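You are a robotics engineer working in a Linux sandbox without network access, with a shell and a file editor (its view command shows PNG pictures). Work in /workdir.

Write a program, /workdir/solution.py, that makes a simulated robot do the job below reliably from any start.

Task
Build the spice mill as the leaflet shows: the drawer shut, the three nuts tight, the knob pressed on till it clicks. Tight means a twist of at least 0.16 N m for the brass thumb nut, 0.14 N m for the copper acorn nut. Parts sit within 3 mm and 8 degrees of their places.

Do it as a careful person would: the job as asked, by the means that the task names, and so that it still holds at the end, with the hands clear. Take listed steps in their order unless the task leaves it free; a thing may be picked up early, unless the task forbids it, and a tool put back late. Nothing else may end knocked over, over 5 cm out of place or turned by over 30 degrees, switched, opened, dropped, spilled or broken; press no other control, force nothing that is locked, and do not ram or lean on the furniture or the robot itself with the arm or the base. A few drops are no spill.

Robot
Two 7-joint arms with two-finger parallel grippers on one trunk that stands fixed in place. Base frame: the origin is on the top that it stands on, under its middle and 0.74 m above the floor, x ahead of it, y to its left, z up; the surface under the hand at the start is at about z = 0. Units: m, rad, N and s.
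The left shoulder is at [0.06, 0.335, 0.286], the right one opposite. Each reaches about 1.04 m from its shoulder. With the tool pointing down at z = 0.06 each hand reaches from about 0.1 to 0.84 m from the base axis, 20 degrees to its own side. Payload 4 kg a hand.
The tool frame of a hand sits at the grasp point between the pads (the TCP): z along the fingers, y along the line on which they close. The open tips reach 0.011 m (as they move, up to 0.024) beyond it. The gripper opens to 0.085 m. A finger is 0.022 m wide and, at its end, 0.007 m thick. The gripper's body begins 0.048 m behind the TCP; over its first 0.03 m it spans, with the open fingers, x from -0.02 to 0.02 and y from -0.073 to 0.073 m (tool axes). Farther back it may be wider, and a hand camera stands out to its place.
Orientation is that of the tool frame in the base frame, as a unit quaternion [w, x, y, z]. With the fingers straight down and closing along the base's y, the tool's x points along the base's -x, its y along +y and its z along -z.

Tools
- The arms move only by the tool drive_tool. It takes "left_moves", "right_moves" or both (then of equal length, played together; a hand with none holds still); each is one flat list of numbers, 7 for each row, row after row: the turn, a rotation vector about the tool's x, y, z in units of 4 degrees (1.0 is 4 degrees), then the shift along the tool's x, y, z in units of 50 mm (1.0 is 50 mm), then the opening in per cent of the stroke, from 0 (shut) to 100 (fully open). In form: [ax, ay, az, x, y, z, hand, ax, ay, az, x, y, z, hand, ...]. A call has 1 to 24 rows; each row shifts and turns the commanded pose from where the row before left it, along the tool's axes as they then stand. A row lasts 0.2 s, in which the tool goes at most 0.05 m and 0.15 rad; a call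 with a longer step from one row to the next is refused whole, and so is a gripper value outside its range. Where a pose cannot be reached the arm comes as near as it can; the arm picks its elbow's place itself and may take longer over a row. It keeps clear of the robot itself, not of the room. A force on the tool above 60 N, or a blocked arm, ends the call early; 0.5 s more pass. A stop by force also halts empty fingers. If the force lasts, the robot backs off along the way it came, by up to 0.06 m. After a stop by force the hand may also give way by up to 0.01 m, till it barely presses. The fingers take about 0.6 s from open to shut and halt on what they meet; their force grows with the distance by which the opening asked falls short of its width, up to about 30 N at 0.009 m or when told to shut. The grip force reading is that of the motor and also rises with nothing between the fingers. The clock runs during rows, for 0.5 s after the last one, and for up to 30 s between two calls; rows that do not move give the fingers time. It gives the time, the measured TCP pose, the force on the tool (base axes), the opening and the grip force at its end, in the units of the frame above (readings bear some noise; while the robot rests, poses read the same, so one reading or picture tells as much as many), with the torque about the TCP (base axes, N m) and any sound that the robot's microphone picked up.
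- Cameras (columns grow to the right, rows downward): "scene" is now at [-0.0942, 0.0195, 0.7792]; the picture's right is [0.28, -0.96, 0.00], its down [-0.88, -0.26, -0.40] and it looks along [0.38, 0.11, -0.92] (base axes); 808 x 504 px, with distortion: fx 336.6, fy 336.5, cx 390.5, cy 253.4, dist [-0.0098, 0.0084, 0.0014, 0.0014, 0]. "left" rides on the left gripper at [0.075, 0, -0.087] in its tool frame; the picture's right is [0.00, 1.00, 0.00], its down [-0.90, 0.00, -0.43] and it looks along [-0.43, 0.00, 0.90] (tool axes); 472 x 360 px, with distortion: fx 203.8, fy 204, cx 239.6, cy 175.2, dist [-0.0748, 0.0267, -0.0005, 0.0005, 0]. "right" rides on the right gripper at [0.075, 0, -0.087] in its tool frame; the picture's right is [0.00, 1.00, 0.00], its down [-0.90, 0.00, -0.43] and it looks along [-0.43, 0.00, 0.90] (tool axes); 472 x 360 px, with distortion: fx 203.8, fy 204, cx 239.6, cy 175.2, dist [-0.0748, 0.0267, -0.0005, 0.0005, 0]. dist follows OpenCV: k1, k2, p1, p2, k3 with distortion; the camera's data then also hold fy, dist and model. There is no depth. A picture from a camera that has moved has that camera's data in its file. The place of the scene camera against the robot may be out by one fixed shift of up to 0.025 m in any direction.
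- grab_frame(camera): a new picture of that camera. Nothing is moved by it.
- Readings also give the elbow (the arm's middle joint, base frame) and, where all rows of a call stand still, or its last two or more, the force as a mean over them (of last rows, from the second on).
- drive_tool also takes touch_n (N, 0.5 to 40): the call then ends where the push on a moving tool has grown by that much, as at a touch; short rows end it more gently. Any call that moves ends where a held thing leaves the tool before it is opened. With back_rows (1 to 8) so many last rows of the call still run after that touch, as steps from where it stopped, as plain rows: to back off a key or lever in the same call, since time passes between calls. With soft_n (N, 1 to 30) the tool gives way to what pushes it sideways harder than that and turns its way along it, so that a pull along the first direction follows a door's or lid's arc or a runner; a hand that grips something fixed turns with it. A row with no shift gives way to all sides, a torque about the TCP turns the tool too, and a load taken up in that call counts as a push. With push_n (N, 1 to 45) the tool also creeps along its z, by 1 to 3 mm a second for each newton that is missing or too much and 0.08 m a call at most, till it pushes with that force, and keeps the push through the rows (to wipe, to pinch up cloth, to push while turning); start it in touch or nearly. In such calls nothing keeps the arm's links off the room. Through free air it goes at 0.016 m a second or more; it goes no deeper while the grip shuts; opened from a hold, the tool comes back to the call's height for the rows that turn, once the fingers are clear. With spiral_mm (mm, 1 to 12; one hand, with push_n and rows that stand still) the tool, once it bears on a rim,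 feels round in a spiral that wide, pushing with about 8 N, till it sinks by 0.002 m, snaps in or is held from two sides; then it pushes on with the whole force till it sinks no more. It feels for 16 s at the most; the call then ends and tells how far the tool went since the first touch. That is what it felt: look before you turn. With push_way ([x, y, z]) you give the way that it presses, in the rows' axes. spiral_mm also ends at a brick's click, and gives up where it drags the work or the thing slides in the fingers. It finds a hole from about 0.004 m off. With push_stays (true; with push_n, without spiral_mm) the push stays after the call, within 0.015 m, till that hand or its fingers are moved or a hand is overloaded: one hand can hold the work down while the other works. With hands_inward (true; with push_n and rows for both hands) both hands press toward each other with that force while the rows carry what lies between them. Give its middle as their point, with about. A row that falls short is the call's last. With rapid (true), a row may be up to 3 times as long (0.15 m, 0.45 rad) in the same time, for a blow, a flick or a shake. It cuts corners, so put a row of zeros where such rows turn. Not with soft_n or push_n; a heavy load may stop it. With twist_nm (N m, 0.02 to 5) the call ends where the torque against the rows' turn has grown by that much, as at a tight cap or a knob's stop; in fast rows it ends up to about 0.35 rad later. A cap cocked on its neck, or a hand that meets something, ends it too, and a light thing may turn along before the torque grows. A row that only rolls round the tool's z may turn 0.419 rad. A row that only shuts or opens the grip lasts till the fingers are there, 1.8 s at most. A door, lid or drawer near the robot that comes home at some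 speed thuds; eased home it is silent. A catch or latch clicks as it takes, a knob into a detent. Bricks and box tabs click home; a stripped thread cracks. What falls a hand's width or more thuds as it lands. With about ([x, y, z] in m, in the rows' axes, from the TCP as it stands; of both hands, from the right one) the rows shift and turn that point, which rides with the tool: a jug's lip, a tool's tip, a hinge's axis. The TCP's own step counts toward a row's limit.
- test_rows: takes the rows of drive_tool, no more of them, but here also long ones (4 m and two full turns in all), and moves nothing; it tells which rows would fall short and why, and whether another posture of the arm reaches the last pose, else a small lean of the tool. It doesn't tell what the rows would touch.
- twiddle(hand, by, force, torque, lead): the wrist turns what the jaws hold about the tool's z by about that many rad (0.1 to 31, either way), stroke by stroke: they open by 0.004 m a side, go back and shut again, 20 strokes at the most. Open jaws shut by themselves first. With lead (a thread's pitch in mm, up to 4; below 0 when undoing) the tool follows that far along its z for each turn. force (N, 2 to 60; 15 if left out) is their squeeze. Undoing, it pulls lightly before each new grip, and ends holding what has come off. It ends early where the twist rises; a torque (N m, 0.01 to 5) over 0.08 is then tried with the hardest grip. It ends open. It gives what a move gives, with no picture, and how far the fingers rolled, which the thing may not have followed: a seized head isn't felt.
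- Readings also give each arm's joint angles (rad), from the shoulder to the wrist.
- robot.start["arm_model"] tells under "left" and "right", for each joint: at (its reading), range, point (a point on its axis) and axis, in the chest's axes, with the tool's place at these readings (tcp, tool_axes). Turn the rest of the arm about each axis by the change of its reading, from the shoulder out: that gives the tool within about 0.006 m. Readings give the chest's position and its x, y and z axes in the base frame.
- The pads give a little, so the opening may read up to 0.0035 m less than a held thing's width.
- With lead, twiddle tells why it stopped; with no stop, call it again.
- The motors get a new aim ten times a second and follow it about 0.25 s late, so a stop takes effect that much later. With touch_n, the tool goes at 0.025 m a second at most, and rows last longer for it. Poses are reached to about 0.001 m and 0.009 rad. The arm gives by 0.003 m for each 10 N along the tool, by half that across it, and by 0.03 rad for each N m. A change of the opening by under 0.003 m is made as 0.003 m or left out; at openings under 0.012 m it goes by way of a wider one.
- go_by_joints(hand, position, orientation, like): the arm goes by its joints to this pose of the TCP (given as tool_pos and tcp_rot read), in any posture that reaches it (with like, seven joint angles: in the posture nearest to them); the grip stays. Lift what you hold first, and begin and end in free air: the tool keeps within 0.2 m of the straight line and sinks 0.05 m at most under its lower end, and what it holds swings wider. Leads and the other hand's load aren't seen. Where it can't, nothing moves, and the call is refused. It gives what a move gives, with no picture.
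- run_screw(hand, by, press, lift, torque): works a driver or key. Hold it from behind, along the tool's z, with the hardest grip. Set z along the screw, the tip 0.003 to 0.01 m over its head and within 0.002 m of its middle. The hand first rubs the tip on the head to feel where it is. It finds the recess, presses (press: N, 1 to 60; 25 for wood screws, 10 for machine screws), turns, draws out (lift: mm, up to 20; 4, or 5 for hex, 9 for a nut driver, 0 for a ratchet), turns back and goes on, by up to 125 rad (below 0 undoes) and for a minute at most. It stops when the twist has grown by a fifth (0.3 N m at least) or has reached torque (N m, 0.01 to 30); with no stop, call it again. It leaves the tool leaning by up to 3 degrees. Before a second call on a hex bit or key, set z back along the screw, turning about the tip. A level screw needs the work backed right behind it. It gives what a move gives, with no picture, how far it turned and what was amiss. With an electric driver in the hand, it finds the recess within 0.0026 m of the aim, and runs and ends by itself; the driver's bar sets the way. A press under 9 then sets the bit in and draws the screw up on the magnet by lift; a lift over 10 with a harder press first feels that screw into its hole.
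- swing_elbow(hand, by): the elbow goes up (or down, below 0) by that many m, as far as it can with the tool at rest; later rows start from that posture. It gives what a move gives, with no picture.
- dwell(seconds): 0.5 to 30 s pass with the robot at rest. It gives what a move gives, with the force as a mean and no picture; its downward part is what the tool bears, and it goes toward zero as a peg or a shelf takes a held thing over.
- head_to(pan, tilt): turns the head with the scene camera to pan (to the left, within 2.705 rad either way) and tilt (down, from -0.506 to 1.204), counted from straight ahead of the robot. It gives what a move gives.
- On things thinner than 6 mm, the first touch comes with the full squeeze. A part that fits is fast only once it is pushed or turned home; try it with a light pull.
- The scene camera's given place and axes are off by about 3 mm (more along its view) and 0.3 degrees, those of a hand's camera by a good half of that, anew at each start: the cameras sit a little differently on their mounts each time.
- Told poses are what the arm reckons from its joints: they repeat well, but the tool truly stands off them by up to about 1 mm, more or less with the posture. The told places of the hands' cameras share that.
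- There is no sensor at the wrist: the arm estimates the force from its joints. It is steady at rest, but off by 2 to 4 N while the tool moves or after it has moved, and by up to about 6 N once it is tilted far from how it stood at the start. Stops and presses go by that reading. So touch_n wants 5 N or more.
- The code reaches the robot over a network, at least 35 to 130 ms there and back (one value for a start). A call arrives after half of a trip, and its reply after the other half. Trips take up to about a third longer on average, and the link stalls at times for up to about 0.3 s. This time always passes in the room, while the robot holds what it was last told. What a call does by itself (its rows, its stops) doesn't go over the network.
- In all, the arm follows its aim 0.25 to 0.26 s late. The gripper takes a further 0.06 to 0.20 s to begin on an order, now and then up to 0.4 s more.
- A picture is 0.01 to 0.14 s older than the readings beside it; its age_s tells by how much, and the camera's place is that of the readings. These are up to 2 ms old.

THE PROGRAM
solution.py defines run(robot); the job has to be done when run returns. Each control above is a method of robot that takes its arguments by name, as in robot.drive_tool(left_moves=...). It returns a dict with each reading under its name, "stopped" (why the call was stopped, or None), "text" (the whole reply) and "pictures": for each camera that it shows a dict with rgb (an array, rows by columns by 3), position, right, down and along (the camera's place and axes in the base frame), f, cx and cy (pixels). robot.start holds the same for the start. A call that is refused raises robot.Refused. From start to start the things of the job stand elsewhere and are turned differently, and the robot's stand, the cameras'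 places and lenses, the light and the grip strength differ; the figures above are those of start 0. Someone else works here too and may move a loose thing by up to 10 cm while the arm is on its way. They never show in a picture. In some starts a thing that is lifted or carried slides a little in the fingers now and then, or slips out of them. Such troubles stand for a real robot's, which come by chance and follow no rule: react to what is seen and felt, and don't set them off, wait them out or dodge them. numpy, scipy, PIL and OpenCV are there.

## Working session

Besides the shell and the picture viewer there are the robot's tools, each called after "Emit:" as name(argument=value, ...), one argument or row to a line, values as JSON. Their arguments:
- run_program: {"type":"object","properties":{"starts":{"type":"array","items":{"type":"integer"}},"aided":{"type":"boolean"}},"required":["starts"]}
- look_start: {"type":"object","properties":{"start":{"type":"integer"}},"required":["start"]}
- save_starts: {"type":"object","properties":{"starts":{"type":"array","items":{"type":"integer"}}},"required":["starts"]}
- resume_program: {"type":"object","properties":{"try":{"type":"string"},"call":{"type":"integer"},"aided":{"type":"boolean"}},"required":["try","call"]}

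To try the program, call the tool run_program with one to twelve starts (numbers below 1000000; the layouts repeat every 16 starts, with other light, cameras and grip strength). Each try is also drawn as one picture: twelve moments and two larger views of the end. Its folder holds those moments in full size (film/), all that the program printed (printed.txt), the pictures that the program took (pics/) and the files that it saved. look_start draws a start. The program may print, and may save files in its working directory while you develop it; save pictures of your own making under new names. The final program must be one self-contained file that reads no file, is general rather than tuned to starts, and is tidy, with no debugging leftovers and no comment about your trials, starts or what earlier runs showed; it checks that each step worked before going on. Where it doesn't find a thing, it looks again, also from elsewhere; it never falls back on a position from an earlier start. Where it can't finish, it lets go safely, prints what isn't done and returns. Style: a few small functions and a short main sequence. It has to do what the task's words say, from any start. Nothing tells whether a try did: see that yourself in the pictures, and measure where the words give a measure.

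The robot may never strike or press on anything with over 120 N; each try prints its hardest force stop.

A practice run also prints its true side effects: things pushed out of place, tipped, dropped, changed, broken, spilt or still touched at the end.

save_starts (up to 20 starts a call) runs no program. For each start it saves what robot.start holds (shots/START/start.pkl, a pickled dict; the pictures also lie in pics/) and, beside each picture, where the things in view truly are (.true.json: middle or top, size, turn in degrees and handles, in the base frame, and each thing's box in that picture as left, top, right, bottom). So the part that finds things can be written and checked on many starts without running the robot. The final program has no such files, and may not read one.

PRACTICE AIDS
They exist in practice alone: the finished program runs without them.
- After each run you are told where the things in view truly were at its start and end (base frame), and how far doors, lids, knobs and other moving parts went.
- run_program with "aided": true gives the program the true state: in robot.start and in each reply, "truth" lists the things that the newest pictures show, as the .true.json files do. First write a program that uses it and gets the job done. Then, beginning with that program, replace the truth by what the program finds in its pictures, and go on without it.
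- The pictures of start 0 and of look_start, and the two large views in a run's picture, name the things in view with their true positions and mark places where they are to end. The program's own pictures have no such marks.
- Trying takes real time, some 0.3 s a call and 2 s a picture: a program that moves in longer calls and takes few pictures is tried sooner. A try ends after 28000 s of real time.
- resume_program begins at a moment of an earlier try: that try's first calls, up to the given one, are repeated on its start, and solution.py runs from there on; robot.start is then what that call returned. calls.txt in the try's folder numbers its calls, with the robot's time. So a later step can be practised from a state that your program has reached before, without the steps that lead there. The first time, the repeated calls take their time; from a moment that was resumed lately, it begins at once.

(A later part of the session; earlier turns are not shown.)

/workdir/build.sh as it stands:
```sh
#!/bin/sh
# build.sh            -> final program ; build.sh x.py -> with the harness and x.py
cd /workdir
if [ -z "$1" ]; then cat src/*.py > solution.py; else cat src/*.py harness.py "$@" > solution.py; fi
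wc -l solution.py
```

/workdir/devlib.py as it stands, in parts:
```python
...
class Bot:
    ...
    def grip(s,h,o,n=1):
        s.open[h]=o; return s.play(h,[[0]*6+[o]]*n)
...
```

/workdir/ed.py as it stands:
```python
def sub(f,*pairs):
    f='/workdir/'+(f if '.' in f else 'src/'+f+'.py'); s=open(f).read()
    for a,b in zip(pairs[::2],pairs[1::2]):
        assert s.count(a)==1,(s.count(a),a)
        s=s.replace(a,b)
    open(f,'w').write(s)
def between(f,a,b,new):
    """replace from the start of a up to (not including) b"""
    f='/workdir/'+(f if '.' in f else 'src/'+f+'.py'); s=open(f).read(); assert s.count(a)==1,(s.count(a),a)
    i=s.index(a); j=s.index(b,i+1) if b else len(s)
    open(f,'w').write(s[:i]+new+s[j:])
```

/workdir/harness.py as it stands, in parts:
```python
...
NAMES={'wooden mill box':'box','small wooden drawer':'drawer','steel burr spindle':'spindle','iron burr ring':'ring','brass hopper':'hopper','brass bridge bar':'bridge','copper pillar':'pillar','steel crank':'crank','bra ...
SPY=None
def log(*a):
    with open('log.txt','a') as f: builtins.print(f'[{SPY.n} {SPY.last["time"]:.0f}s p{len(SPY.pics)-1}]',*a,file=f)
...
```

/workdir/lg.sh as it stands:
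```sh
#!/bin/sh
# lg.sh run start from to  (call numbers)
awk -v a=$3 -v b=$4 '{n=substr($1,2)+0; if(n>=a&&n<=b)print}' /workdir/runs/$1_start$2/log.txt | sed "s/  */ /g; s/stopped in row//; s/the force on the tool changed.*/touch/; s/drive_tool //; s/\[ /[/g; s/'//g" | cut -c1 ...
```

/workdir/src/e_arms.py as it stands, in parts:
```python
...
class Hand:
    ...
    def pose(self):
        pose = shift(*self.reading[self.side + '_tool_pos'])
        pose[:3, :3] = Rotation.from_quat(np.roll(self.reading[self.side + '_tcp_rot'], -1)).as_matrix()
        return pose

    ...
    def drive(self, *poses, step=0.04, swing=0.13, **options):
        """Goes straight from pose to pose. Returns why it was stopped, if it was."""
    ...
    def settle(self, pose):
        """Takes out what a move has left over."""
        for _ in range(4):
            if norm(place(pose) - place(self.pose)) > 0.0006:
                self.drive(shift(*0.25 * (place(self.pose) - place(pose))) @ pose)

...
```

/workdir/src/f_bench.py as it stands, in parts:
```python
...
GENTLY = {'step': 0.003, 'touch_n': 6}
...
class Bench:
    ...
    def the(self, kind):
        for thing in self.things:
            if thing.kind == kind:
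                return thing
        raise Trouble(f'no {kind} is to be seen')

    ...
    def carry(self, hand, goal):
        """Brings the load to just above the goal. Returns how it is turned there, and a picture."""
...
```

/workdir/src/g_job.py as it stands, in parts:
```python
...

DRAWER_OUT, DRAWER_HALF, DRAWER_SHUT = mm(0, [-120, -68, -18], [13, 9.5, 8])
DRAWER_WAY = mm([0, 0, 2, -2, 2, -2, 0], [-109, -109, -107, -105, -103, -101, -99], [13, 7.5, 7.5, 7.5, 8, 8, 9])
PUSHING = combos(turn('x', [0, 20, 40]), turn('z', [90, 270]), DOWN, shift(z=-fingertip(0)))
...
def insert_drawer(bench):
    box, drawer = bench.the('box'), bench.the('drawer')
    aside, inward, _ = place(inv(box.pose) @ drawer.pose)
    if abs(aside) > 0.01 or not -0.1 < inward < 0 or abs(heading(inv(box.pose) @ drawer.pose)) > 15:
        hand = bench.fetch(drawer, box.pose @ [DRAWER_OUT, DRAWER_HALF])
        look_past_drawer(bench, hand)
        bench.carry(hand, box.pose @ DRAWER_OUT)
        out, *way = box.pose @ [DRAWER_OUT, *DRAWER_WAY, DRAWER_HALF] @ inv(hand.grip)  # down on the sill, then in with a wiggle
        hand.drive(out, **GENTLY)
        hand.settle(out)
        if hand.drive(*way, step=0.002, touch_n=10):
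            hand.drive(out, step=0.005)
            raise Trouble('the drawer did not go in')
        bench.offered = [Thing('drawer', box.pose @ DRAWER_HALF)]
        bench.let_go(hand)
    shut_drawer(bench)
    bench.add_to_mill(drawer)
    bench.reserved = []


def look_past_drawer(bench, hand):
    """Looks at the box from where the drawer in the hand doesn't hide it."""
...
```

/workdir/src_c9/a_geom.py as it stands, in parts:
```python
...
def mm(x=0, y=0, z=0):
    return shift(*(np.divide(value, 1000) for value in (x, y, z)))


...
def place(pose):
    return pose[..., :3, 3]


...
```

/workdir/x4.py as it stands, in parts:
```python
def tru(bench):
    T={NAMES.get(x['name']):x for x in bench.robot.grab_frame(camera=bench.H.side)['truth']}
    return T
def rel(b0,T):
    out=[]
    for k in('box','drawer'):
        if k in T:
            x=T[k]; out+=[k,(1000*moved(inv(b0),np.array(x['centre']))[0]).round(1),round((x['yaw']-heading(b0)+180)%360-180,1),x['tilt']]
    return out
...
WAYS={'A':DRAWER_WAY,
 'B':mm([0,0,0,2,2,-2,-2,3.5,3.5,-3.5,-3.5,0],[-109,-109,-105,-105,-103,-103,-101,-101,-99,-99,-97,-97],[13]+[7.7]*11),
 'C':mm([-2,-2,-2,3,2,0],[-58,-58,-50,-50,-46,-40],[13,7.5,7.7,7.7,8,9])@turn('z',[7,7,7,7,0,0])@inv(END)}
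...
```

```bash
cd /workdir && ./lg.sh 048 84 0 9999 170 | grep -v "see_load\|joints"; cat mk.out
```

```text
[208 366s p-1] STEP exp
[212 372s p0] see_mill 0.49 err [-0.3 -0.7 -0.2] yaw 0.2
[216 378s p1] TRIAL A 0 box [0.3 -0.7 63.7] -0.2 0 drawer [0.7 -120.2 106.7] -0.2 0
[224 392s p2] T mouth box [1.7 2.2 63.7] 0.8 0 drawer [0.7 -99. 28.7] -1.2 0 [0.2, -0.6, -2.7]
[226 396s p3] T half box [-3.9 30.5 64.7] 5.8 2 drawer [0.1 -68.5 31.7] -0.2 0 [0.0, -1.4, -2.5]
[228 400s p4] T out box [-4.6 22.7 63.7] 6.8 0 drawer [0.6 -128.7 27.7] -0.2 1
[233 408s p5] see_mill 0.52 WIDE 0.20 err [-0.5 -0.6 -0.1] yaw -0.7
[237 416s p6] TRIAL B 0 box [0. -0.8 63.6] 0.7 0 drawer [0.3 -119.7 108.6] -0.3 1
[244 432s p7] T mouth box [0.2 0.6 63.6] 0.7 0 drawer [0.7 -97.6 27.6] -0.3 0 [-0.8, -0.1, 1.5]
[246 435s p8] T half box [-0.3 9.2 63.6] 2.7 0 drawer [1. -69.2 29.6] -0.3 1 [0.9, -0.1, -1.8]
[248 439s p9] T out box [4.4 -44.7 63.6] -4.3 1 drawer [1.4 -129. 30.6] -0.3 1
[253 447s p10] PRINT exp: the mill is no longer where it was
[253 447s p10] PRINT Not done: exp
[253 447s p10] END cpu 6.411045061
0 15: box:r0 draw:r7/15° draw:l1 spin:l16/9° spin:l7/37° ring:l7/30° hopp:l4/15° pill:r4/15° pill:l3 brid:r3/15° thum:r9/15° thum:r2 thum:l2 cran:l1 acor:r8 acor:l3 knob:r0 sim 1524 cpu 50
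1 15: hopp:l0 box:l0 draw:r2 spin:l6/25° ring:l7/30° hopp:l3 pill:l3 pill:l3 brid:r3/15° thum:r2 thum:l2 cran:r9 cran:r1 acor:r12/30° acor:r3 knob:l0 sim 1424 cpu 38
2 15: box:r0 draw:l2 spin:l17/16° spin:r7/37° ring:r7/30° hopp:l4/15° pill:r3 pill:r3/15° brid:r3/15° thum:r2 thum:l2 cran:l1 acor:r3 knob:l0 sim 1421 cpu 40
3 15: spin:r4/6° ring:r0 brid:l0 box:r0 draw:r1 spin:r7/37° ring:l7/30° hopp:r3 pill:l3 pill:l3 brid:l3 thum:l2 thum:l2 cran:r1 acor:r3 knob:l8/15° knob:l0 sim 1538 cpu 47
4 15: spin:r4/21° acor:r0 box:l0 draw:r1 spin:r10/54° ring:r7/30° hopp:l3 pill:r4/15° pill:r4/15° brid:r3/15° thum:l2 thum:r2 cran:l1 acor:l3 knob:l0 sim 1434 cpu 46
5 15: box:r0 draw:l2 spin:l18/8° spin:r7/37° ring:l7/30° hopp:r3 pill:r3 pill:r3 brid:l3/15° thum:l2 thum:r2 cran:l1 acor:l8 acor:r3 knob:r0 sim 1417 cpu 49
6 15: spin:r3/2° brid:r1 box:l0 draw:l1 spin:r9/54° ring:r7/30° hopp:l3 pill:r3/15° pill:l3 brid:r3 thum:r3 thum:r2 cran:l1 acor:r3 knob:l0 sim 1461 cpu 46
7 15: spin:l3/7° brid:r0 cran:r0 box:r0 draw:l1 spin:l11/17° ring:l7/30° hopp:l4 pill:l3 pill:l3 brid:r3 thum:l3 thum:r2 cran:r1 acor:r3 knob:l0 sim 1434 cpu 44
8 15: box:r2/15° draw:l8/15° draw:r1 spin:r8/22° ring:l7/30° hopp:l3 pill:l3 pill:r3 brid:r3/15° thum:r3 thum:l2 cran:r1 acor:l3 knob:r1 sim 1474 cpu 34
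9 15: thum:r0 box:r0 draw:l1 spin:r11/23° ring:r7/30° hopp:r3 pill:r3 pill:r3 brid:r3/15° thum:r3 thum:r2 cran:r1 acor:l8 acor:r3 knob:r0 sim 1345 cpu 37
10 15: hopp:r0 draw:l2 spin:l7/52° ring:l7/30° hopp:r3 pill:l3 pill:r3 brid:r3/15° thum:l2 thum:r9/15° thum:l3 cran:r1 acor:r3 knob:l0 sim 1466 cpu 38
11 15: draw:r1 spin:r7/35° ring:r5/30° hopp:r2/15° pill:r3 pill:r3 brid:l3/15° thum:l13/45° thum:l2 thum:r8/15° thum:l2 cran:r1 acor:l3 knob:r1 sim 1399 cpu 42
12 15: spin:l3/6° thum:r0 box:l0 draw:r7/15° draw:r1 spin:r8/37° ring:l7/30° hopp:l3 pill:l4/15° pill:l4/15° brid:l3/15° thum:r2 thum:l2 cran:r0 acor:l8 acor:r3 knob:l0 sim 1597 cpu 52
13 15: draw:r0 box:r0 draw:r1 spin:r7/30° ring:l7/30° hopp:l3 pill:r3 pill:r3 brid:l3/15° thum:r2 thum:l2 cran:r2 acor:l8 acor:r3 knob:l0 sim 1502 cpu 43
14 15: spin:r4/30° box:r0 draw:r2 spin:r7/37° ring:l7/30° hopp:r3 pill:r3 pill:l3 brid:l4/15° thum:r2 thum:l2 cran:r1 acor:r9/15° acor:r3 knob:r7/15° knob:r0 sim 1442 cpu 51
15 15: cran:l0 box:r0 draw:l2 spin:r10/54° ring:l7/30° hopp:l5/15° pill:r4/15° pill:l3 brid:r3/15° thum:r2 thum:l2 cran:l1 acor:r3 knob:l7/15° knob:r0 sim 1552 cpu 38
```

```bash
cd /workdir && python - <<'E'
from ed import *
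between('x4.py',"WAYS=","STEPS=",'''WAYS={'A':mm([0, 0, 2, -2, 2, -2, 0,0], [-109, -109, -107, -105, -103, -101, -99,-68], [13]+[7.5]*7),
 'S':mm([0, 0, 0,0], [-109, -109, -99,-68], [13]+[7.5]*3),
 'B':mm([0,0,0,2,2,-2,-2,0,0],[-109,-109,-105,-105,-103,-103,-101,-101,-68],[13]+[7.5]*8)}
TRIALS=[('A',0),('S',0),('B',0),('A',1.5),('B',1.5),('A',-2.5),('B',-2.5),('A',-1),('S',-1)]
def exp(bench):
    hand,box=bench.H,bench.the('box')
    def tl(s): log('  T',s,*rel(b0,tru(bench)),'est',(1000*place(inv(b0)@hand.pose@hand.grip@mm(z=19.5))).round(1),hand.reading[hand.side+'_ft_force'])
    for name,err in TRIALS:
        look_past_drawer(bench,hand)
        bench.carry(hand, box.pose @ DRAWER_OUT)
        b0=box.pose.copy(); log('TRIAL',name,err,*rel(b0,{NAMES.get(x['name']):x for x in SPY.pics[-1]['truth']}))
        out,*way,half=box.pose@mm(err)@[DRAWER_OUT,*WAYS[name]]@inv(hand.grip)
        hand.drive(out,**GENTLY); hand.settle(out)
        hand.drive(*way,step=0.002,touch_n=10); tl('mouth')
        hand.drive(half,step=0.002,touch_n=10); tl('half')
        hand.drive(half@hand.grip@mm(y=-70)@inv(hand.grip),step=0.004); tl('out')
''')
E
python rd.py 046_start84 x4.py
```

```text
1804 solution.py
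call 208 right
```

Emit:
resume_program(
  try="046_start84",
  call=208,
  aided=true,
)

```text
start 84: the program ran to its end; ended at 670 s after 163 calls; force stops 0; side effects: ml drawer is still touched; picture: runs/049_start84/film.png
truly, at the start (base frame, m): wooden mill box middle [0.213, -0.017, 0.064], turned -168.0 degrees; small wooden drawer middle [0.371, 0.27, 0.02], turned -76.0 degrees; steel burr spindle middle [0.297, 0.019, 0.047], turned -127.0 degrees; iron burr ring middle [0.167, 0.311, 0.011], turned 100.0 degrees; brass hopper middle [0.394, 0.437, 0.019], turned -4.0 degrees; brass bridge bar middle [0.36, -0.202, 0.022], turned -92.0 degrees; copper pillar middle [0.474, 0.183, 0.02], turned -101.0 degrees; copper pillar middle [0.247, 0.117, 0.02], turned 68.0 degrees; steel crank middle [0.489, -0.01, 0.012], turned 41.0 degrees; brass thumb nut middle [0.263, -0.289, 0.008], turned 109.0 degrees; brass thumb nut middle [0.348, 0.139, 0.008], turned -51.0 degrees; copper acorn nut middle [0.384, 0.024, 0.012], turned -102.0 degrees; black crank knob middle [0.189, -0.21, 0.016], turned -10.0 degrees; wooden parts board middle [0.408, -0.216, 0.011], turned -92.0 degrees; leaflet middle [0.662, 0.064, 0.133], turned -97.0 degrees
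truly, at the end (base frame, m): wooden mill box middle [0.323, 0.004, 0.064], turned 132.0 degrees; small wooden drawer middle [0.427, 0.096, 0.027], turned 132.0 degrees; steel burr spindle middle [0.178, 0.206, 0.01], turned 86.0 degrees; iron burr ring middle [0.167, 0.311, 0.011], turned 100.0 degrees; brass hopper middle [0.394, 0.437, 0.019], turned -4.0 degrees; brass bridge bar middle [0.36, -0.202, 0.022], turned -92.0 degrees; copper pillar middle [0.474, 0.183, 0.02], turned -101.0 degrees; copper pillar middle [0.247, 0.117, 0.02], turned 68.0 degrees; steel crank middle [0.489, -0.01, 0.012], turned 41.0 degrees; brass thumb nut middle [0.263, -0.289, 0.008], turned 109.0 degrees; brass thumb nut middle [0.348, 0.139, 0.008], turned -51.0 degrees; copper acorn nut middle [0.432, 0.02, 0.012], turned -115.0 degrees; black crank knob middle [0.189, -0.21, 0.016], turned -10.0 degrees; leaflet middle [0.662, 0.064, 0.133], turned -97.0 degrees; wooden parts board middle [0.408, -0.216, 0.011], turned -92.0 degrees
```

```bash
cd /workdir && ./lg.sh 049 84 0 9999 170 | grep -v "see_load\|joints\|see_mill" | sed 's/^[^]]*]//'
```

```text
 STEP exp
 TRIAL A 0 box [0.5 -0.4 63.6] 0.5 0 drawer [0. -120.6 107.6] -0.5 0
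 T mouth box [0.5 -0.4 63.6] 0.5 0 drawer [0.6 -98.7 27.6] -0.5 0 est [0.1 -98.2 26.5] [-0.4, -0.8, -1.6]
 T half box [0.5 -0.4 63.6] 0.5 0 drawer [1. -69.7 27.6] -0.5 0 est [0.4 -68.6 26.3] [0.3, -1.0, 0.8]
 T out box [0.5 -0.4 63.6] 0.5 0 drawer [0.2 -139. 27.6] -0.5 1 est [-0.1 -138.1 26.3] [-1.7, -0.3, -0.8]
 TRIAL S 0 box [-0.6 -1.2 63.5] -0.0 0 drawer [0.8 -121.4 108.5] -0.0 1
 T mouth box [-0.6 -1.2 63.5] -0.0 0 drawer [0.1 -100.9 28.5] -0.0 0 est [-0.3 -99.6 27. ] [0.5, -0.3, 0.9]
 T half box [0.1 -0.4 63.5] -0.0 0 drawer [0.1 -68.3 28.5] -0.0 0 est [-0.5 -67.3 26.8] [-0.5, -0.1, -1.0]
 T out box [0.1 -1.9 63.5] -0.0 0 drawer [0.1 -139. 28.5] -0.0 1 est [0. -137.6 27.1] [-0.6, -0.5, -0.8]
 TRIAL B 0 box [0.4 -0.4 63.9] 0.7 0 drawer [0.4 -120.7 109.9] -0.3 0
 T mouth box [0.4 -0.4 63.9] -0.3 0 drawer [0.2 -102.3 28.9] -0.3 0 est [-0.2 -101. 27.4] [0.5, 0.6, -1.3]
 T half box [0.4 -0.4 63.9] -0.3 0 drawer [0.5 -70.5 28.9] -0.3 0 est [-0.1 -69.3 26.9] [0.1, -0.5, -0.5]
 T out box [0.4 -0.4 63.9] -0.3 0 drawer [-0.1 -138.3 27.9] -0.3 0 est [-0.3 -137.6 26. ] [0.4, -0.5, 0.3]
 TRIAL A 1.5 box [0.9 -1.8 63.7] -0.2 0 drawer [0.4 -121.3 108.7] -0.2 0
 T mouth box [0.1 -1.1 63.7] -0.2 0 drawer [1.5 -100. 27.7] 0.8 0 est [1. -98.5 26.3] [-1.1, -1.1, 0.9]
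 T half box [1.5 0.4 63.7] -0.2 0 drawer [1.8 -69.6 28.7] -0.2 0 est [1.1 -68.7 27.3] [-0.4, -0.6, -1.0]
 T out box [1.6 -1. 63.7] 0.8 0 drawer [2. -139.6 28.7] -0.2 0 est [0.9 -138.6 26.8] [0.6, 0.4, -0.5]
 TRIAL B 1.5 box [0. -0.3 63.5] 0.4 0 drawer [0.2 -119.8 109.5] -0.6 0
 T mouth box [0. 1.1 63.5] 0.4 0 drawer [2.2 -102.1 27.5] -0.6 0 est [1.8 -101.3 26.8] [-0.3, 0.5, 0.8]
 T half box [1.4 1.1 63.5] 1.4 0 drawer [2. -68.2 28.5] -0.6 0 est [1.9 -67. 26.7] [0.2, -0.3, 1.0]
 T out box [1.4 -0.3 63.5] 1.4 0 drawer [2.5 -138.9 28.5] -0.6 0 est [1.9 -137.9 27.6] [-0.2, -0.4, -0.6]
 TRIAL A -2.5 box [0.1 -1.5 63.6] -0.1 0 drawer [0.6 -121.7 108.6] -0.1 0
 T mouth box [-1.3 -0. 63.6] -1.1 0 drawer [-2.6 -99.7 27.6] -0.1 0 est [-2.6 -98.8 26.5] [-0.4, 0.9, 0.8]
 T half box [-1.3 1.4 63.6] -1.1 0 drawer [-1.2 -69.3 28.6] -0.1 0 est [-1.7 -68.6 27.4] [-0.2, 1.8, -2.7]
 T out box [0.7 -7.9 63.6] -3.1 0 drawer [-2.6 -138.6 28.6] -0.1 0 est [-2.9 -138.1 26.8] [-1.1, -0.1, -0.4]
 TRIAL B -2.5 box [0.8 0.2 63.6] -0.0 0 drawer [0. -120.8 109.6] -0.0 0
 T mouth box [-1.4 0.8 63.6] -1.0 0 drawer [-2.8 -101.8 27.6] -0.0 0 est [-2.7 -100.8 26.4] [-0.2, 1.3, -0.6]
 T half box [-1.4 2.2 63.6] -1.0 0 drawer [-1.8 -69.9 28.6] -0.0 0 est [-2.4 -69.1 27.5] [0.6, -1.3, -1.4]
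 T out box [-1.4 0.8 63.6] -1.0 0 drawer [-2.2 -137.9 28.6] -0.0 0 est [-2.9 -137.3 26.9] [-0.4, 0.6, 0.4]
 TRIAL A -1 box [0.2 -0.8 63.9] 0.7 0 drawer [0.8 -119.8 109.9] -0.3 0
 T mouth box [-0.5 -1.6 63.9] -0.3 0 drawer [-0.5 -100.1 27.9] -0.3 0 est [-0.8 -98.9 26.2] [-0.4, 0.4, 0.6]
 T half box [0.1 0.6 63.9] 0.7 0 drawer [0.3 -68.9 28.9] -0.3 1 est [-0.4 -68.2 27.2] [0.5, -0.8, 0.0]
 T out box [0.1 0.6 63.9] 0.7 0 drawer [-0.1 -139. 27.9] -0.3 0 est [-0.4 -138.3 26.7] [0.0, -0.7, -0.6]
 TRIAL S -1 box [0.3 -0.9 63.7] 0.2 0 drawer [-0.1 -119.9 108.7] 0.2 0
 T mouth box [0.3 -0.9 63.7] 0.2 0 drawer [-1.2 -100.2 28.7] 0.2 0 est [-1.2 -98.9 27.4] [0.3, -0.1, 0.1]
 T half box [-0.4 -1.7 63.7] 0.2 0 drawer [-0.8 -69.7 28.7] 0.2 0 est [-1. -68.5 27.1] [-0.8, 0.4, -0.6]
 T out box [-0.4 -1.7 63.7] 0.2 0 drawer [-1. -140.5 26.7] 0.2 0 est [-1.5 -139. 25.7] [-0.7, -0.2, -1.5]
 END cpu 5.216824369
```

```bash
cd /workdir && python - <<'E'
from ed import *
sub('g_job',"[13, 9.5, 8])","[13, 7.5, 8])",
"DRAWER_WAY = mm([0, 0, 2, -2, 2, -2, 0], [-109, -109, -107, -105, -103, -101, -99], [13, 7.5, 7.5, 7.5, 8, 8, 9])",
"DRAWER_WAY = mm([0, 0, 2, -2, 2, -2, 0], [-109, -109, -107, -105, -103, -101, -99], [13] + 6 * [7.5])",
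"# down on the sill, then in with a wiggle","# down on the sill, then in along it with a wiggle")
E
./build.sh /dev/null
```

```text
1764 solution.py
```

Emit:
run_program(
  starts=[96,97,98,99,100,101,102,103,104,105,106,107],
  aided=true,
)

```text
start 96: the program ran to its end; ended at 2566 s after 1241 calls; force stops 0; side effects: none; picture: runs/050_start96/film.png
truly, at the start (base frame, m): wooden mill box middle [0.382, 0.169, 0.064], turned 175.0 degrees; small wooden drawer middle [0.221, 0.357, 0.02], turned 176.0 degrees; steel burr spindle middle [0.068, -0.123, 0.01], turned 100.0 degrees; iron burr ring middle [0.35, 0.447, 0.011], turned -83.0 degrees; brass hopper middle [0.245, 0.482, 0.019], turned 17.0 degrees; brass bridge bar middle [0.295, 0.012, 0.022], turned -101.0 degrees; copper pillar middle [0.183, 0.258, 0.02], turned -112.0 degrees; copper pillar middle [0.402, 0.309, 0.02], turned -139.0 degrees; steel crank middle [0.218, -0.18, 0.012], turned -147.0 degrees; brass thumb nut middle [0.072, 0.231, 0.008], turned 101.0 degrees; brass thumb nut middle [0.21, -0.035, 0.008], turned -53.0 degrees; copper acorn nut middle [0.265, 0.182, 0.012], turned 17.0 degrees; black crank knob middle [0.179, 0.202, 0.016], turned -153.0 degrees; wooden parts board middle [0.34, -0.01, 0.011], turned -101.0 degrees; leaflet middle [0.607, 0.212, 0.133], turned -89.0 degrees
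truly, at the end (base frame, m): wooden mill box middle [0.502, -0.079, 0.064], turned -32.0 degrees; small wooden drawer middle [0.493, -0.094, 0.028], turned -32.0 degrees; steel burr spindle middle [0.502, -0.079, 0.102], turned -38.0 degrees; iron burr ring middle [0.503, -0.079, 0.071], turned -100.0 degrees; brass hopper middle [0.503, -0.079, 0.094], turned -2.0 degrees; brass bridge bar middle [0.502, -0.078, 0.117], turned 148.0 degrees; copper pillar middle [0.46, -0.052, 0.092], turned -43.0 degrees; steel crank middle [0.533, -0.098, 0.154], turned -32.0 degrees; brass thumb nut middle [0.46, -0.052, 0.128], turned 73.0 degrees; brass thumb nut middle [0.545, -0.105, 0.128], turned -25.0 degrees; copper acorn nut middle [0.502, -0.079, 0.164], turned 1.0 degrees; black crank knob middle [0.564, -0.117, 0.167], turned 160.0 degrees
[107] drawer in and shut: the drawer is no longer where it was
[473] first thumb nut on: the thumb nut slipped out of the fingers
[668] second thumb nut on: the thumb nut slipped out of the fingers
[909] crank on: the crank slipped out of the fingers

start 97: the program ran to its end; ended at 1846 s after 955 calls; force stops 0; side effects: none; picture: runs/050_start97/film.png
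truly, at the start (base frame, m): wooden mill box middle [0.439, -0.025, 0.064], turned 11.0 degrees; small wooden drawer middle [0.188, -0.008, 0.02], turned -169.0 degrees; steel burr spindle middle [0.251, -0.255, 0.018], turned -72.0 degrees; iron burr ring middle [0.204, 0.158, 0.011], turned -70.0 degrees; brass hopper middle [0.493, 0.146, 0.019], turned 122.0 degrees; brass bridge bar middle [0.405, -0.278, 0.022], turned -87.0 degrees; copper pillar middle [0.296, 0.017, 0.02], turned 94.0 degrees; copper pillar middle [0.336, -0.064, 0.02], turned -116.0 degrees; steel crank middle [0.523, -0.188, 0.012], turned 109.0 degrees; brass thumb nut middle [0.322, 0.118, 0.008], turned 54.0 degrees; brass thumb nut middle [0.234, -0.232, 0.008], turned 16.0 degrees; black crank knob middle [0.327, -0.158, 0.016], turned 106.0 degrees; leaflet middle [0.664, -0.086, 0.133], turned -88.0 degrees; wooden parts board middle [0.454, -0.289, 0.011], turned -87.0 degrees
truly, at the end (base frame, m): wooden mill box middle [0.439, 0.046, 0.064], turned -16.0 degrees; small wooden drawer middle [0.435, 0.029, 0.028], turned -16.0 degrees; steel burr spindle middle [0.44, 0.046, 0.102], turned 157.0 degrees; iron burr ring middle [0.439, 0.047, 0.071], turned -2.0 degrees; brass hopper middle [0.44, 0.047, 0.094], turned 118.0 degrees; brass bridge bar middle [0.439, 0.047, 0.117], turned 163.0 degrees; copper pillar middle [0.487, 0.033, 0.092], turned 2.0 degrees; copper pillar middle [0.391, 0.06, 0.092], turned 62.0 degrees; steel crank middle [0.475, 0.036, 0.154], turned -17.0 degrees; brass thumb nut middle [0.487, 0.033, 0.128], turned 139.0 degrees; brass thumb nut middle [0.391, 0.061, 0.128], turned 104.0 degrees; copper acorn nut middle [0.44, 0.046, 0.164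], turned -148.0 degrees; black crank knob middle [0.509, 0.025, 0.167], turned 135.0 degrees

start 98: the program ran to its end; ended at 2218 s after 1118 calls; force stops 0; side effects: none; picture: runs/050_start98/film.png
truly, at the start (base frame, m): wooden mill box middle [0.446, 0.103, 0.064], turned -94.0 degrees; small wooden drawer middle [0.386, 0.381, 0.02], turned 112.0 degrees; steel burr spindle middle [0.169, 0.135, 0.01], turned 23.0 degrees; iron burr ring middle [0.199, 0.265, 0.011], turned -99.0 degrees; brass hopper middle [0.22, 0.441, 0.019], turned -170.0 degrees; brass bridge bar middle [0.319, -0.087, 0.022], turned -95.0 degrees; copper pillar middle [0.232, 0.194, 0.02], turned 163.0 degrees; copper pillar middle [0.192, 0.136, 0.02], turned 149.0 degrees; steel crank middle [0.351, -0.24, 0.012], turned 55.0 degrees; brass thumb nut middle [0.274, -0.005, 0.008], turned -79.0 degrees; brass thumb nut middle [0.146, -0.164, 0.008], turned -64.0 degrees; copper acorn nut middle [0.188, -0.057, 0.012], turned -136.0 degrees; black crank knob middle [0.231, -0.233, 0.016], turned -148.0 degrees; wooden parts board middle [0.366, -0.104, 0.011], turned -95.0 degrees; leaflet middle [0.627, 0.101, 0.133], turned -95.0 degrees
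truly, at the end (base frame, m): wooden mill box middle [0.413, 0.088, 0.064], turned -111.0 degrees; small wooden drawer middle [0.396, 0.093, 0.028], turned -111.0 degrees; steel burr spindle middle [0.413, 0.087, 0.102], turned 65.0 degrees; iron burr ring middle [0.413, 0.088, 0.071], turned -70.0 degrees; brass hopper middle [0.413, 0.088, 0.094], turned 96.0 degrees; brass bridge bar middle [0.413, 0.088, 0.117], turned -111.0 degrees; copper pillar middle [0.396, 0.041, 0.092], turned 159.0 degrees; copper pillar middle [0.432, 0.135, 0.092], turned -50.0 degrees; steel crank middle [0.401, 0.053, 0.154], turned -110.0 degrees; brass thumb nut middle [0.431, 0.134, 0.128], turned -108.0 degrees; brass thumb nut middle [0.396, 0.041, 0.128], turned 22.0 degrees; copper acorn nut middle [0.413, 0.087, 0.164], turned 5.0 degrees; black crank knob middle [0.389, 0.019, 0.167], turned -132.0 degrees
[353] second pillar on: the pillar slipped out of the fingers
[490] first thumb nut on: the thumb nut slipped out of the fingers

start 99: the program ran to its end; ended at 2047 s after 1083 calls; force stops 0; side effects: none; picture: runs/050_start99/film.png
truly, at the start (base frame, m): wooden mill box middle [0.433, 0.034, 0.064], turned -177.0 degrees; small wooden drawer middle [0.261, 0.149, 0.02], turned -154.0 degrees; steel burr spindle middle [0.198, -0.02, 0.01], turned 43.0 degrees; iron burr ring middle [0.226, 0.022, 0.011], turned 74.0 degrees; brass hopper middle [0.24, 0.328, 0.019], turned -145.0 degrees; brass bridge bar middle [0.4, -0.144, 0.022], turned -82.0 degrees; copper pillar middle [0.368, 0.323, 0.02], turned 118.0 degrees; copper pillar middle [0.452, 0.279, 0.02], turned -104.0 degrees; steel crank middle [0.414, 0.13, 0.012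], turned -168.0 degrees; brass thumb nut middle [0.267, -0.33, 0.008], turned -175.0 degrees; brass thumb nut middle [0.216, -0.231, 0.008], turned -13.0 degrees; copper acorn nut middle [0.463, -0.366, 0.012], turned -33.0 degrees; black crank knob middle [0.117, -0.25, 0.016], turned 83.0 degrees; leaflet middle [0.623, 0.029, 0.133], turned -79.0 degrees; wooden parts board middle [0.449, -0.149, 0.011], turned -82.0 degrees
truly, at the end (base frame, m): wooden mill box middle [0.293, 0.0, 0.064], turned -180.0 degrees; small wooden drawer middle [0.293, 0.017, 0.028], turned -180.0 degrees; steel burr spindle middle [0.292, -0.001, 0.102], turned -96.0 degrees; iron burr ring middle [0.293, -0.001, 0.071], turned 78.0 degrees; brass hopper middle [0.294, 0.0, 0.094], turned 132.0 degrees; brass bridge bar middle [0.293, -0.001, 0.117], turned -180.0 degrees; copper pillar middle [0.342, -0.001, 0.092], turned 62.0 degrees; copper pillar middle [0.243, -0.001, 0.092], turned -114.0 degrees; steel crank middle [0.255, -0.001, 0.154], turned -180.0 degrees; brass thumb nut middle [0.343, -0.001, 0.128], turned -79.0 degrees; copper acorn nut middle [0.291, -0.001, 0.164], turned 67.0 degrees; black crank knob middle [0.219, -0.001, 0.167], turned -67.0 degrees
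[929] knob on: the knob is no longer where it was

start 100: the program ran to its end; ended at 1752 s after 884 calls; force stops 0; side effects: none; picture: runs/050_start100/film.png
truly, at the start (base frame, m): wooden mill box middle [0.213, -0.017, 0.064], turned -168.0 degrees; small wooden drawer middle [0.371, 0.27, 0.02], turned -76.0 degrees; steel burr spindle middle [0.297, 0.019, 0.047], turned -127.0 degrees; iron burr ring middle [0.167, 0.311, 0.011], turned 100.0 degrees; brass hopper middle [0.394, 0.437, 0.019], turned -4.0 degrees; brass bridge bar middle [0.36, -0.202, 0.022], turned -92.0 degrees; copper pillar middle [0.474, 0.183, 0.02], turned -101.0 degrees; copper pillar middle [0.247, 0.117, 0.02], turned 68.0 degrees; steel crank middle [0.489, -0.01, 0.012], turned 41.0 degrees; brass thumb nut middle [0.263, -0.289, 0.008], turned 109.0 degrees; brass thumb nut middle [0.348, 0.139, 0.008], turned -51.0 degrees; copper acorn nut middle [0.384, 0.024, 0.012], turned -102.0 degrees; black crank knob middle [0.189, -0.21, 0.016], turned -10.0 degrees; leaflet middle [0.662, 0.064, 0.133], turned -97.0 degrees; wooden parts board middle [0.408, -0.216, 0.011], turned -92.0 degrees
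truly, at the end (base frame, m): wooden mill box middle [0.32, -0.002, 0.064], turned 134.0 degrees; small wooden drawer middle [0.333, 0.01, 0.028], turned 134.0 degrees; steel burr spindle middle [0.32, -0.003, 0.102], turned 38.0 degrees; iron burr ring middle [0.32, -0.003, 0.071], turned -132.0 degrees; brass hopper middle [0.32, -0.003, 0.094], turned -150.0 degrees; brass bridge bar middle [0.32, -0.003, 0.117], turned -46.0 degrees; copper pillar middle [0.286, 0.033, 0.092], turned -123.0 degrees; copper pillar middle [0.355, -0.038, 0.092], turned 120.0 degrees; steel crank middle [0.295, 0.024, 0.154], turned 133.0 degrees; brass thumb nut middle [0.355, -0.039, 0.128], turned -169.0 degrees; brass thumb nut middle [0.285, 0.033, 0.128], turned 42.0 degrees; copper acorn nut middle [0.32, -0.002, 0.164], turned -36.0 degrees; black crank knob middle [0.27, 0.05, 0.167], turned 20.0 degrees

start 101: the program ran to its end; ended at 1789 s after 887 calls; force stops 0; side effects: none; picture: runs/050_start101/film.png
truly, at the start (base frame, m): wooden mill box middle [0.413, 0.093, 0.064], turned -151.0 degrees; small wooden drawer middle [0.454, 0.39, 0.02], turned -103.0 degrees; steel burr spindle middle [0.459, -0.185, 0.01], turned -100.0 degrees; iron burr ring middle [0.524, 0.296, 0.011], turned 171.0 degrees; brass hopper middle [0.304, 0.268, 0.019], turned 123.0 degrees; brass bridge bar middle [0.35, -0.093, 0.022], turned -100.0 degrees; copper pillar middle [0.303, 0.153, 0.02], turned -127.0 degrees; copper pillar middle [0.202, 0.162, 0.02], turned -102.0 degrees; steel crank middle [0.264, -0.113, 0.012], turned 13.0 degrees; brass thumb nut middle [0.288, 0.083, 0.008], turned -122.0 degrees; brass thumb nut middle [0.17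, 0.104, 0.008], turned -87.0 degrees; copper acorn nut middle [0.248, -0.267, 0.012], turned 148.0 degrees; black crank knob middle [0.573, -0.171, 0.016], turned -55.0 degrees; leaflet middle [0.654, 0.139, 0.133], turned -100.0 degrees; wooden parts board middle [0.395, -0.114, 0.011], turned -100.0 degrees
truly, at the end (base frame, m): wooden mill box middle [0.414, 0.055, 0.064], turned 159.0 degrees; steel burr spindle middle [0.414, 0.054, 0.102], turned 153.0 degrees; iron burr ring middle [0.415, 0.054, 0.071], turned 55.0 degrees; brass hopper middle [0.415, 0.055, 0.094], turned 97.0 degrees; brass bridge bar middle [0.414, 0.055, 0.117], turned -20.0 degrees; copper pillar middle [0.368, 0.071, 0.092], turned 158.0 degrees; steel crank middle [0.379, 0.067, 0.154], turned 160.0 degrees; brass thumb nut middle [0.461, 0.036, 0.128], turned -164.0 degrees; brass thumb nut middle [0.367, 0.072, 0.128], turned -58.0 degrees; copper acorn nut middle [0.413, 0.055, 0.164], turned 148.0 degrees; black crank knob middle [0.345, 0.08, 0.167], turned 15.0 degrees

start 102: the program ran to its end; ended at 2304 s after 1170 calls; force stops 0; side effects: none; picture: runs/050_start102/film.png
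truly, at the start (base frame, m): wooden mill box middle [0.279, -0.032, 0.064], turned -66.0 degrees; small wooden drawer middle [0.325, 0.198, 0.02], turned 150.0 degrees; steel burr spindle middle [0.352, -0.124, 0.013], turned -175.0 degrees; iron burr ring middle [0.141, 0.144, 0.011], turned -145.0 degrees; brass hopper middle [0.435, 0.395, 0.019], turned 148.0 degrees; brass bridge bar middle [0.413, -0.098, 0.022], turned -78.0 degrees; copper pillar middle [0.305, 0.306, 0.02], turned -56.0 degrees; copper pillar middle [0.406, 0.053, 0.02], turned 98.0 degrees; steel crank middle [0.45, 0.125, 0.012], turned -112.0 degrees; brass thumb nut middle [0.661, -0.287, 0.008], turned 36.0 degrees; brass thumb nut middle [0.332, 0.104, 0.008], turned -165.0 degrees; copper acorn nut middle [0.471, -0.263, 0.012], turned 27.0 degrees; black crank knob middle [0.2, -0.259, 0.016], turned 118.0 degrees; leaflet middle [0.615, 0.143, 0.133], turned -81.0 degrees; wooden parts board middle [0.463, -0.101, 0.011], turned -78.0 degrees
truly, at the end (base frame, m): wooden mill box middle [0.298, -0.071, 0.064], turned 15.0 degrees; small wooden drawer middle [0.302, -0.088, 0.028], turned 15.0 degrees; steel burr spindle middle [0.298, -0.071, 0.102], turned 98.0 degrees; iron burr ring middle [0.298, -0.07, 0.071], turned -168.0 degrees; brass hopper middle [0.298, -0.07, 0.094], turned -177.0 degrees; brass bridge bar middle [0.297, -0.07, 0.117], turned 15.0 degrees; copper pillar middle [0.346, -0.057, 0.092], turned -118.0 degrees; copper pillar middle [0.25, -0.083, 0.092], turned 149.0 degrees; steel crank middle [0.333, -0.062, 0.154], turned 14.0 degrees; brass thumb nut middle [0.25, -0.084, 0.128], turned 99.0 degrees; brass thumb nut middle [0.346, -0.058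, 0.128], turned -130.0 degrees; copper acorn nut middle [0.298, -0.07, 0.164], turned -60.0 degrees; black crank knob middle [0.368, -0.053, 0.167], turned 153.0 degrees
[505] bridge on: the bridge slipped out of the fingers
[852] crank on: the crank slipped out of the fingers

start 103: the program ran to its end; ended at 1920 s after 997 calls; force stops 0; side effects: none; picture: runs/050_start103/film.png
truly, at the start (base frame, m): wooden mill box middle [0.298, 0.217, 0.064], turned -22.0 degrees; small wooden drawer middle [0.339, 0.361, 0.02], turned 79.0 degrees; steel burr spindle middle [0.4, 0.148, 0.01], turned -89.0 degrees; iron burr ring middle [0.527, 0.256, 0.011], turned -120.0 degrees; brass hopper middle [0.214, 0.548, 0.019], turned -96.0 degrees; brass bridge bar middle [0.385, -0.005, 0.022], turned -97.0 degrees; copper pillar middle [0.494, 0.194, 0.02], turned 51.0 degrees; copper pillar middle [0.53, 0.349, 0.02], turned 179.0 degrees; steel crank middle [0.292, 0.057, 0.012], turned -160.0 degrees; brass thumb nut middle [0.459, 0.253, 0.008], turned 124.0 degrees; brass thumb nut middle [0.221, -0.106, 0.008], turned 164.0 degrees; copper acorn nut middle [0.272, -0.112, 0.012], turned -85.0 degrees; black crank knob middle [0.423, -0.152, 0.016], turned 98.0 degrees; wooden parts board middle [0.432, -0.023, 0.011], turned -97.0 degrees; leaflet middle [0.672, 0.146, 0.133], turned -95.0 degrees
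truly, at the end (base frame, m): wooden mill box middle [0.291, 0.127, 0.064], turned -15.0 degrees; small wooden drawer middle [0.287, 0.11, 0.028], turned -15.0 degrees; steel burr spindle middle [0.291, 0.127, 0.102], turned -19.0 degrees; iron burr ring middle [0.291, 0.128, 0.071], turned -54.0 degrees; brass hopper middle [0.29, 0.128, 0.094], turned 165.0 degrees; brass bridge bar middle [0.291, 0.127, 0.117], turned 165.0 degrees; copper pillar middle [0.242, 0.141, 0.092], turned 104.0 degrees; copper pillar middle [0.338, 0.115, 0.092], turned 141.0 degrees; steel crank middle [0.327, 0.119, 0.154], turned -13.0 degrees; brass thumb nut middle [0.339, 0.115, 0.128], turned 153.0 degrees; brass thumb nut middle [0.242, 0.14, 0.128], turned -83.0 degrees; copper acorn nut middle [0.292, 0.127, 0.164], turned 153.0 degrees; black crank knob middle [0.362, 0.111, 0.167], turned 116.0 degrees

start 104: the program ran to its end; ended at 1875 s after 922 calls; force stops 0; side effects: none; picture: runs/050_start104/film.png
truly, at the start (base frame, m): wooden mill box middle [0.193, 0.281, 0.064], turned -172.0 degrees; small wooden drawer middle [0.253, 0.461, 0.02], turned 135.0 degrees; steel burr spindle middle [0.218, 0.141, 0.01], turned 34.0 degrees; iron burr ring middle [0.403, 0.481, 0.011], turned -63.0 degrees; brass hopper middle [0.212, 0.668, 0.019], turned -60.0 degrees; brass bridge bar middle [0.337, 0.041, 0.022], turned -84.0 degrees; copper pillar middle [0.359, 0.566, 0.02], turned -166.0 degrees; copper pillar middle [0.422, 0.235, 0.02], turned -144.0 degrees; steel crank middle [0.247, 0.165, 0.012], turned 142.0 degrees; brass thumb nut middle [0.34, 0.268, 0.008], turned 174.0 degrees; brass thumb nut middle [0.388, 0.306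, 0.008], turned 133.0 degrees; copper acorn nut middle [0.187, 0.012, 0.012], turned -75.0 degrees; black crank knob middle [0.083, 0.181, 0.016], turned -41.0 degrees; wooden parts board middle [0.386, 0.034, 0.011], turned -84.0 degrees; leaflet middle [0.589, 0.33, 0.133], turned -82.0 degrees
truly, at the end (base frame, m): wooden mill box middle [0.455, -0.117, 0.064], turned 17.0 degrees; small wooden drawer middle [0.461, -0.133, 0.028], turned 17.0 degrees; steel burr spindle middle [0.455, -0.116, 0.102], turned 102.0 degrees; iron burr ring middle [0.456, -0.117, 0.071], turned -126.0 degrees; brass hopper middle [0.456, -0.117, 0.094], turned 142.0 degrees; brass bridge bar middle [0.455, -0.116, 0.117], turned -163.0 degrees; copper pillar middle [0.407, -0.131, 0.092], turned 169.0 degrees; copper pillar middle [0.502, -0.102, 0.092], turned 178.0 degrees; steel crank middle [0.49, -0.105, 0.154], turned 18.0 degrees; brass thumb nut middle [0.407, -0.131, 0.128], turned -169.0 degrees; brass thumb nut middle [0.503, -0.102, 0.128], turned 157.0 degrees; copper acorn nut middle [0.456, -0.116, 0.164], turned -8.0 degrees; black crank knob middle [0.524, -0.093, 0.167], turned -37.0 degrees

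start 105: the program ran to its end; ended at 1887 s after 979 calls; force stops 0; side effects: none; picture: runs/050_start105/film.png
truly, at the start (base frame, m): wooden mill box middle [0.391, -0.123, 0.064], turned 33.0 degrees; small wooden drawer middle [0.163, -0.07, 0.02], turned 30.0 degrees; steel burr spindle middle [0.538, -0.366, 0.014], turned -23.0 degrees; iron burr ring middle [0.17, 0.079, 0.011], turned 129.0 degrees; brass hopper middle [0.401, 0.188, 0.019], turned -80.0 degrees; brass bridge bar middle [0.416, -0.288, 0.022], turned -75.0 degrees; copper pillar middle [0.216, 0.296, 0.02], turned 161.0 degrees; copper pillar middle [0.523, -0.148, 0.02], turned 104.0 degrees; steel crank middle [0.446, -0.497, 0.012], turned 34.0 degrees; brass thumb nut middle [0.398, 0.031, 0.008], turned 68.0 degrees; brass thumb nut middle [0.253, -0.039, 0.008], turned 74.0 degrees; copper acorn nut middle [0.304, -0.249, 0.012], turned -165.0 degrees; black crank knob middle [0.635, -0.357, 0.016], turned 89.0 degrees; leaflet middle [0.663, -0.013, 0.133], turned -76.0 degrees; wooden parts board middle [0.466, -0.288, 0.011], turned -75.0 degrees
truly, at the end (base frame, m): wooden mill box middle [0.392, 0.024, 0.064], turned 28.0 degrees; small wooden drawer middle [0.4, 0.008, 0.028], turned 28.0 degrees; steel burr spindle middle [0.392, 0.024, 0.102], turned -159.0 degrees; iron burr ring middle [0.392, 0.024, 0.071], turned 35.0 degrees; brass hopper middle [0.392, 0.025, 0.094], turned -153.0 degrees; brass bridge bar middle [0.391, 0.024, 0.117], turned 28.0 degrees; copper pillar middle [0.347, 0.001, 0.092], turned -2.0 degrees; steel crank middle [0.424, 0.041, 0.154], turned 27.0 degrees; brass thumb nut middle [0.436, 0.048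, 0.128], turned 147.0 degrees; brass thumb nut middle [0.348, 0.0, 0.128], turned 119.0 degrees; copper acorn nut middle [0.392, 0.024, 0.164], turned 153.0 degrees; black crank knob middle [0.456, 0.057, 0.167], turned 131.0 degrees
[651] acorn nut on: the acorn nut slipped out of the fingers

start 106: the program ran to its end; ended at 1889 s after 955 calls; force stops 0; side effects: none; picture: runs/050_start106/film.png
truly, at the start (base frame, m): wooden mill box middle [0.328, -0.093, 0.064], turned -175.0 degrees; small wooden drawer middle [0.146, -0.105, 0.02], turned -94.0 degrees; steel burr spindle middle [0.505, -0.503, 0.01], turned -141.0 degrees; iron burr ring middle [0.369, 0.202, 0.011], turned -170.0 degrees; brass hopper middle [0.383, 0.062, 0.019], turned -126.0 degrees; brass bridge bar middle [0.386, -0.338, 0.022], turned -82.0 degrees; copper pillar middle [0.464, -0.055, 0.02], turned -176.0 degrees; copper pillar middle [0.202, 0.095, 0.02], turned -53.0 degrees; steel crank middle [0.487, -0.119, 0.012], turned 160.0 degrees; brass thumb nut middle [0.287, -0.208, 0.008], turned -37.0 degrees; brass thumb nut middle [0.218, -0.5, 0.008], turned 165.0 degrees; copper acorn nut middle [0.474, -0.203, 0.012], turned 60.0 degrees; black crank knob middle [0.222, -0.295, 0.016], turned 36.0 degrees; wooden parts board middle [0.436, -0.343, 0.011], turned -81.0 degrees; leaflet middle [0.65, -0.042, 0.133], turned -88.0 degrees
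truly, at the end (base frame, m): wooden mill box middle [0.326, -0.091, 0.064], turned -178.0 degrees; small wooden drawer middle [0.324, -0.074, 0.028], turned -178.0 degrees; steel burr spindle middle [0.325, -0.091, 0.102], turned 177.0 degrees; iron burr ring middle [0.326, -0.092, 0.071], turned 52.0 degrees; brass hopper middle [0.327, -0.091, 0.094], turned -159.0 degrees; brass bridge bar middle [0.326, -0.092, 0.117], turned 3.0 degrees; copper pillar middle [0.375, -0.09, 0.092], turned 144.0 degrees; copper pillar middle [0.276, -0.094, 0.092], turned 64.0 degrees; steel crank middle [0.289, -0.093, 0.154], turned -177.0 degrees; brass thumb nut middle [0.376, -0.089, 0.128], turned -54.0 degrees; copper acorn nut middle [0.324, -0.091, 0.164], turned -156.0 degrees; black crank knob middle [0.252, -0.095, 0.167], turned 69.0 degrees
[79] box stood ready: the hopper is no longer where it was

start 107: the program ran to its end; ended at 2413 s after 1374 calls; force stops 0; side effects: none; picture: runs/050_start107/film.png
truly, at the start (base frame, m): wooden mill box middle [0.487, -0.007, 0.064], turned 171.0 degrees; small wooden drawer middle [0.269, -0.108, 0.02], turned 162.0 degrees; steel burr spindle middle [0.653, -0.07, 0.01], turned 94.0 degrees; iron burr ring middle [0.157, 0.086, 0.011], turned -26.0 degrees; brass hopper middle [0.39, 0.222, 0.019], turned 1.0 degrees; brass bridge bar middle [0.63, 0.188, 0.022], turned -11.0 degrees; copper pillar middle [0.411, 0.139, 0.02], turned 99.0 degrees; copper pillar middle [0.25, 0.16, 0.02], turned 76.0 degrees; steel crank middle [0.342, 0.117, 0.012], turned 152.0 degrees; brass thumb nut middle [0.911, 0.041, 0.008], turned 92.0 degrees; brass thumb nut middle [0.759, -0.097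, 0.008], turned 60.0 degrees; copper acorn nut middle [0.659, 0.09, 0.012], turned 104.0 degrees; black crank knob middle [0.678, -0.005, 0.016], turned -163.0 degrees; leaflet middle [0.38, 0.4, 0.133], turned 10.0 degrees; wooden parts board middle [0.651, 0.233, 0.011], turned -11.0 degrees
truly, at the end (base frame, m): wooden mill box middle [0.488, -0.008, 0.064], turned 171.0 degrees; small wooden drawer middle [0.491, 0.01, 0.028], turned 171.0 degrees; steel burr spindle middle [0.488, -0.008, 0.102], turned -16.0 degrees; iron burr ring middle [0.487, -0.008, 0.071], turned -107.0 degrees; brass hopper middle [0.488, -0.008, 0.094], turned -32.0 degrees; brass bridge bar middle [0.488, -0.008, 0.117], turned -9.0 degrees; copper pillar middle [0.538, -0.016, 0.092], turned 33.0 degrees; copper pillar middle [0.438, 0.0, 0.092], turned -9.0 degrees; steel crank middle [0.452, -0.002, 0.154], turned 170.0 degrees; brass thumb nut middle [0.537, -0.016, 0.128], turned -149.0 degrees; brass thumb nut middle [0.438, 0.0, 0.128], turned 143.0 degrees; copper acorn nut middle [0.487, -0.008, 0.164], turned -52.0 degrees; black crank knob middle [0.416, 0.005, 0.167], turned -79.0 degrees
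[181] drawer in and shut: the drawer slipped out of the fingers
[471] hopper on: the hopper is no longer where it was
```

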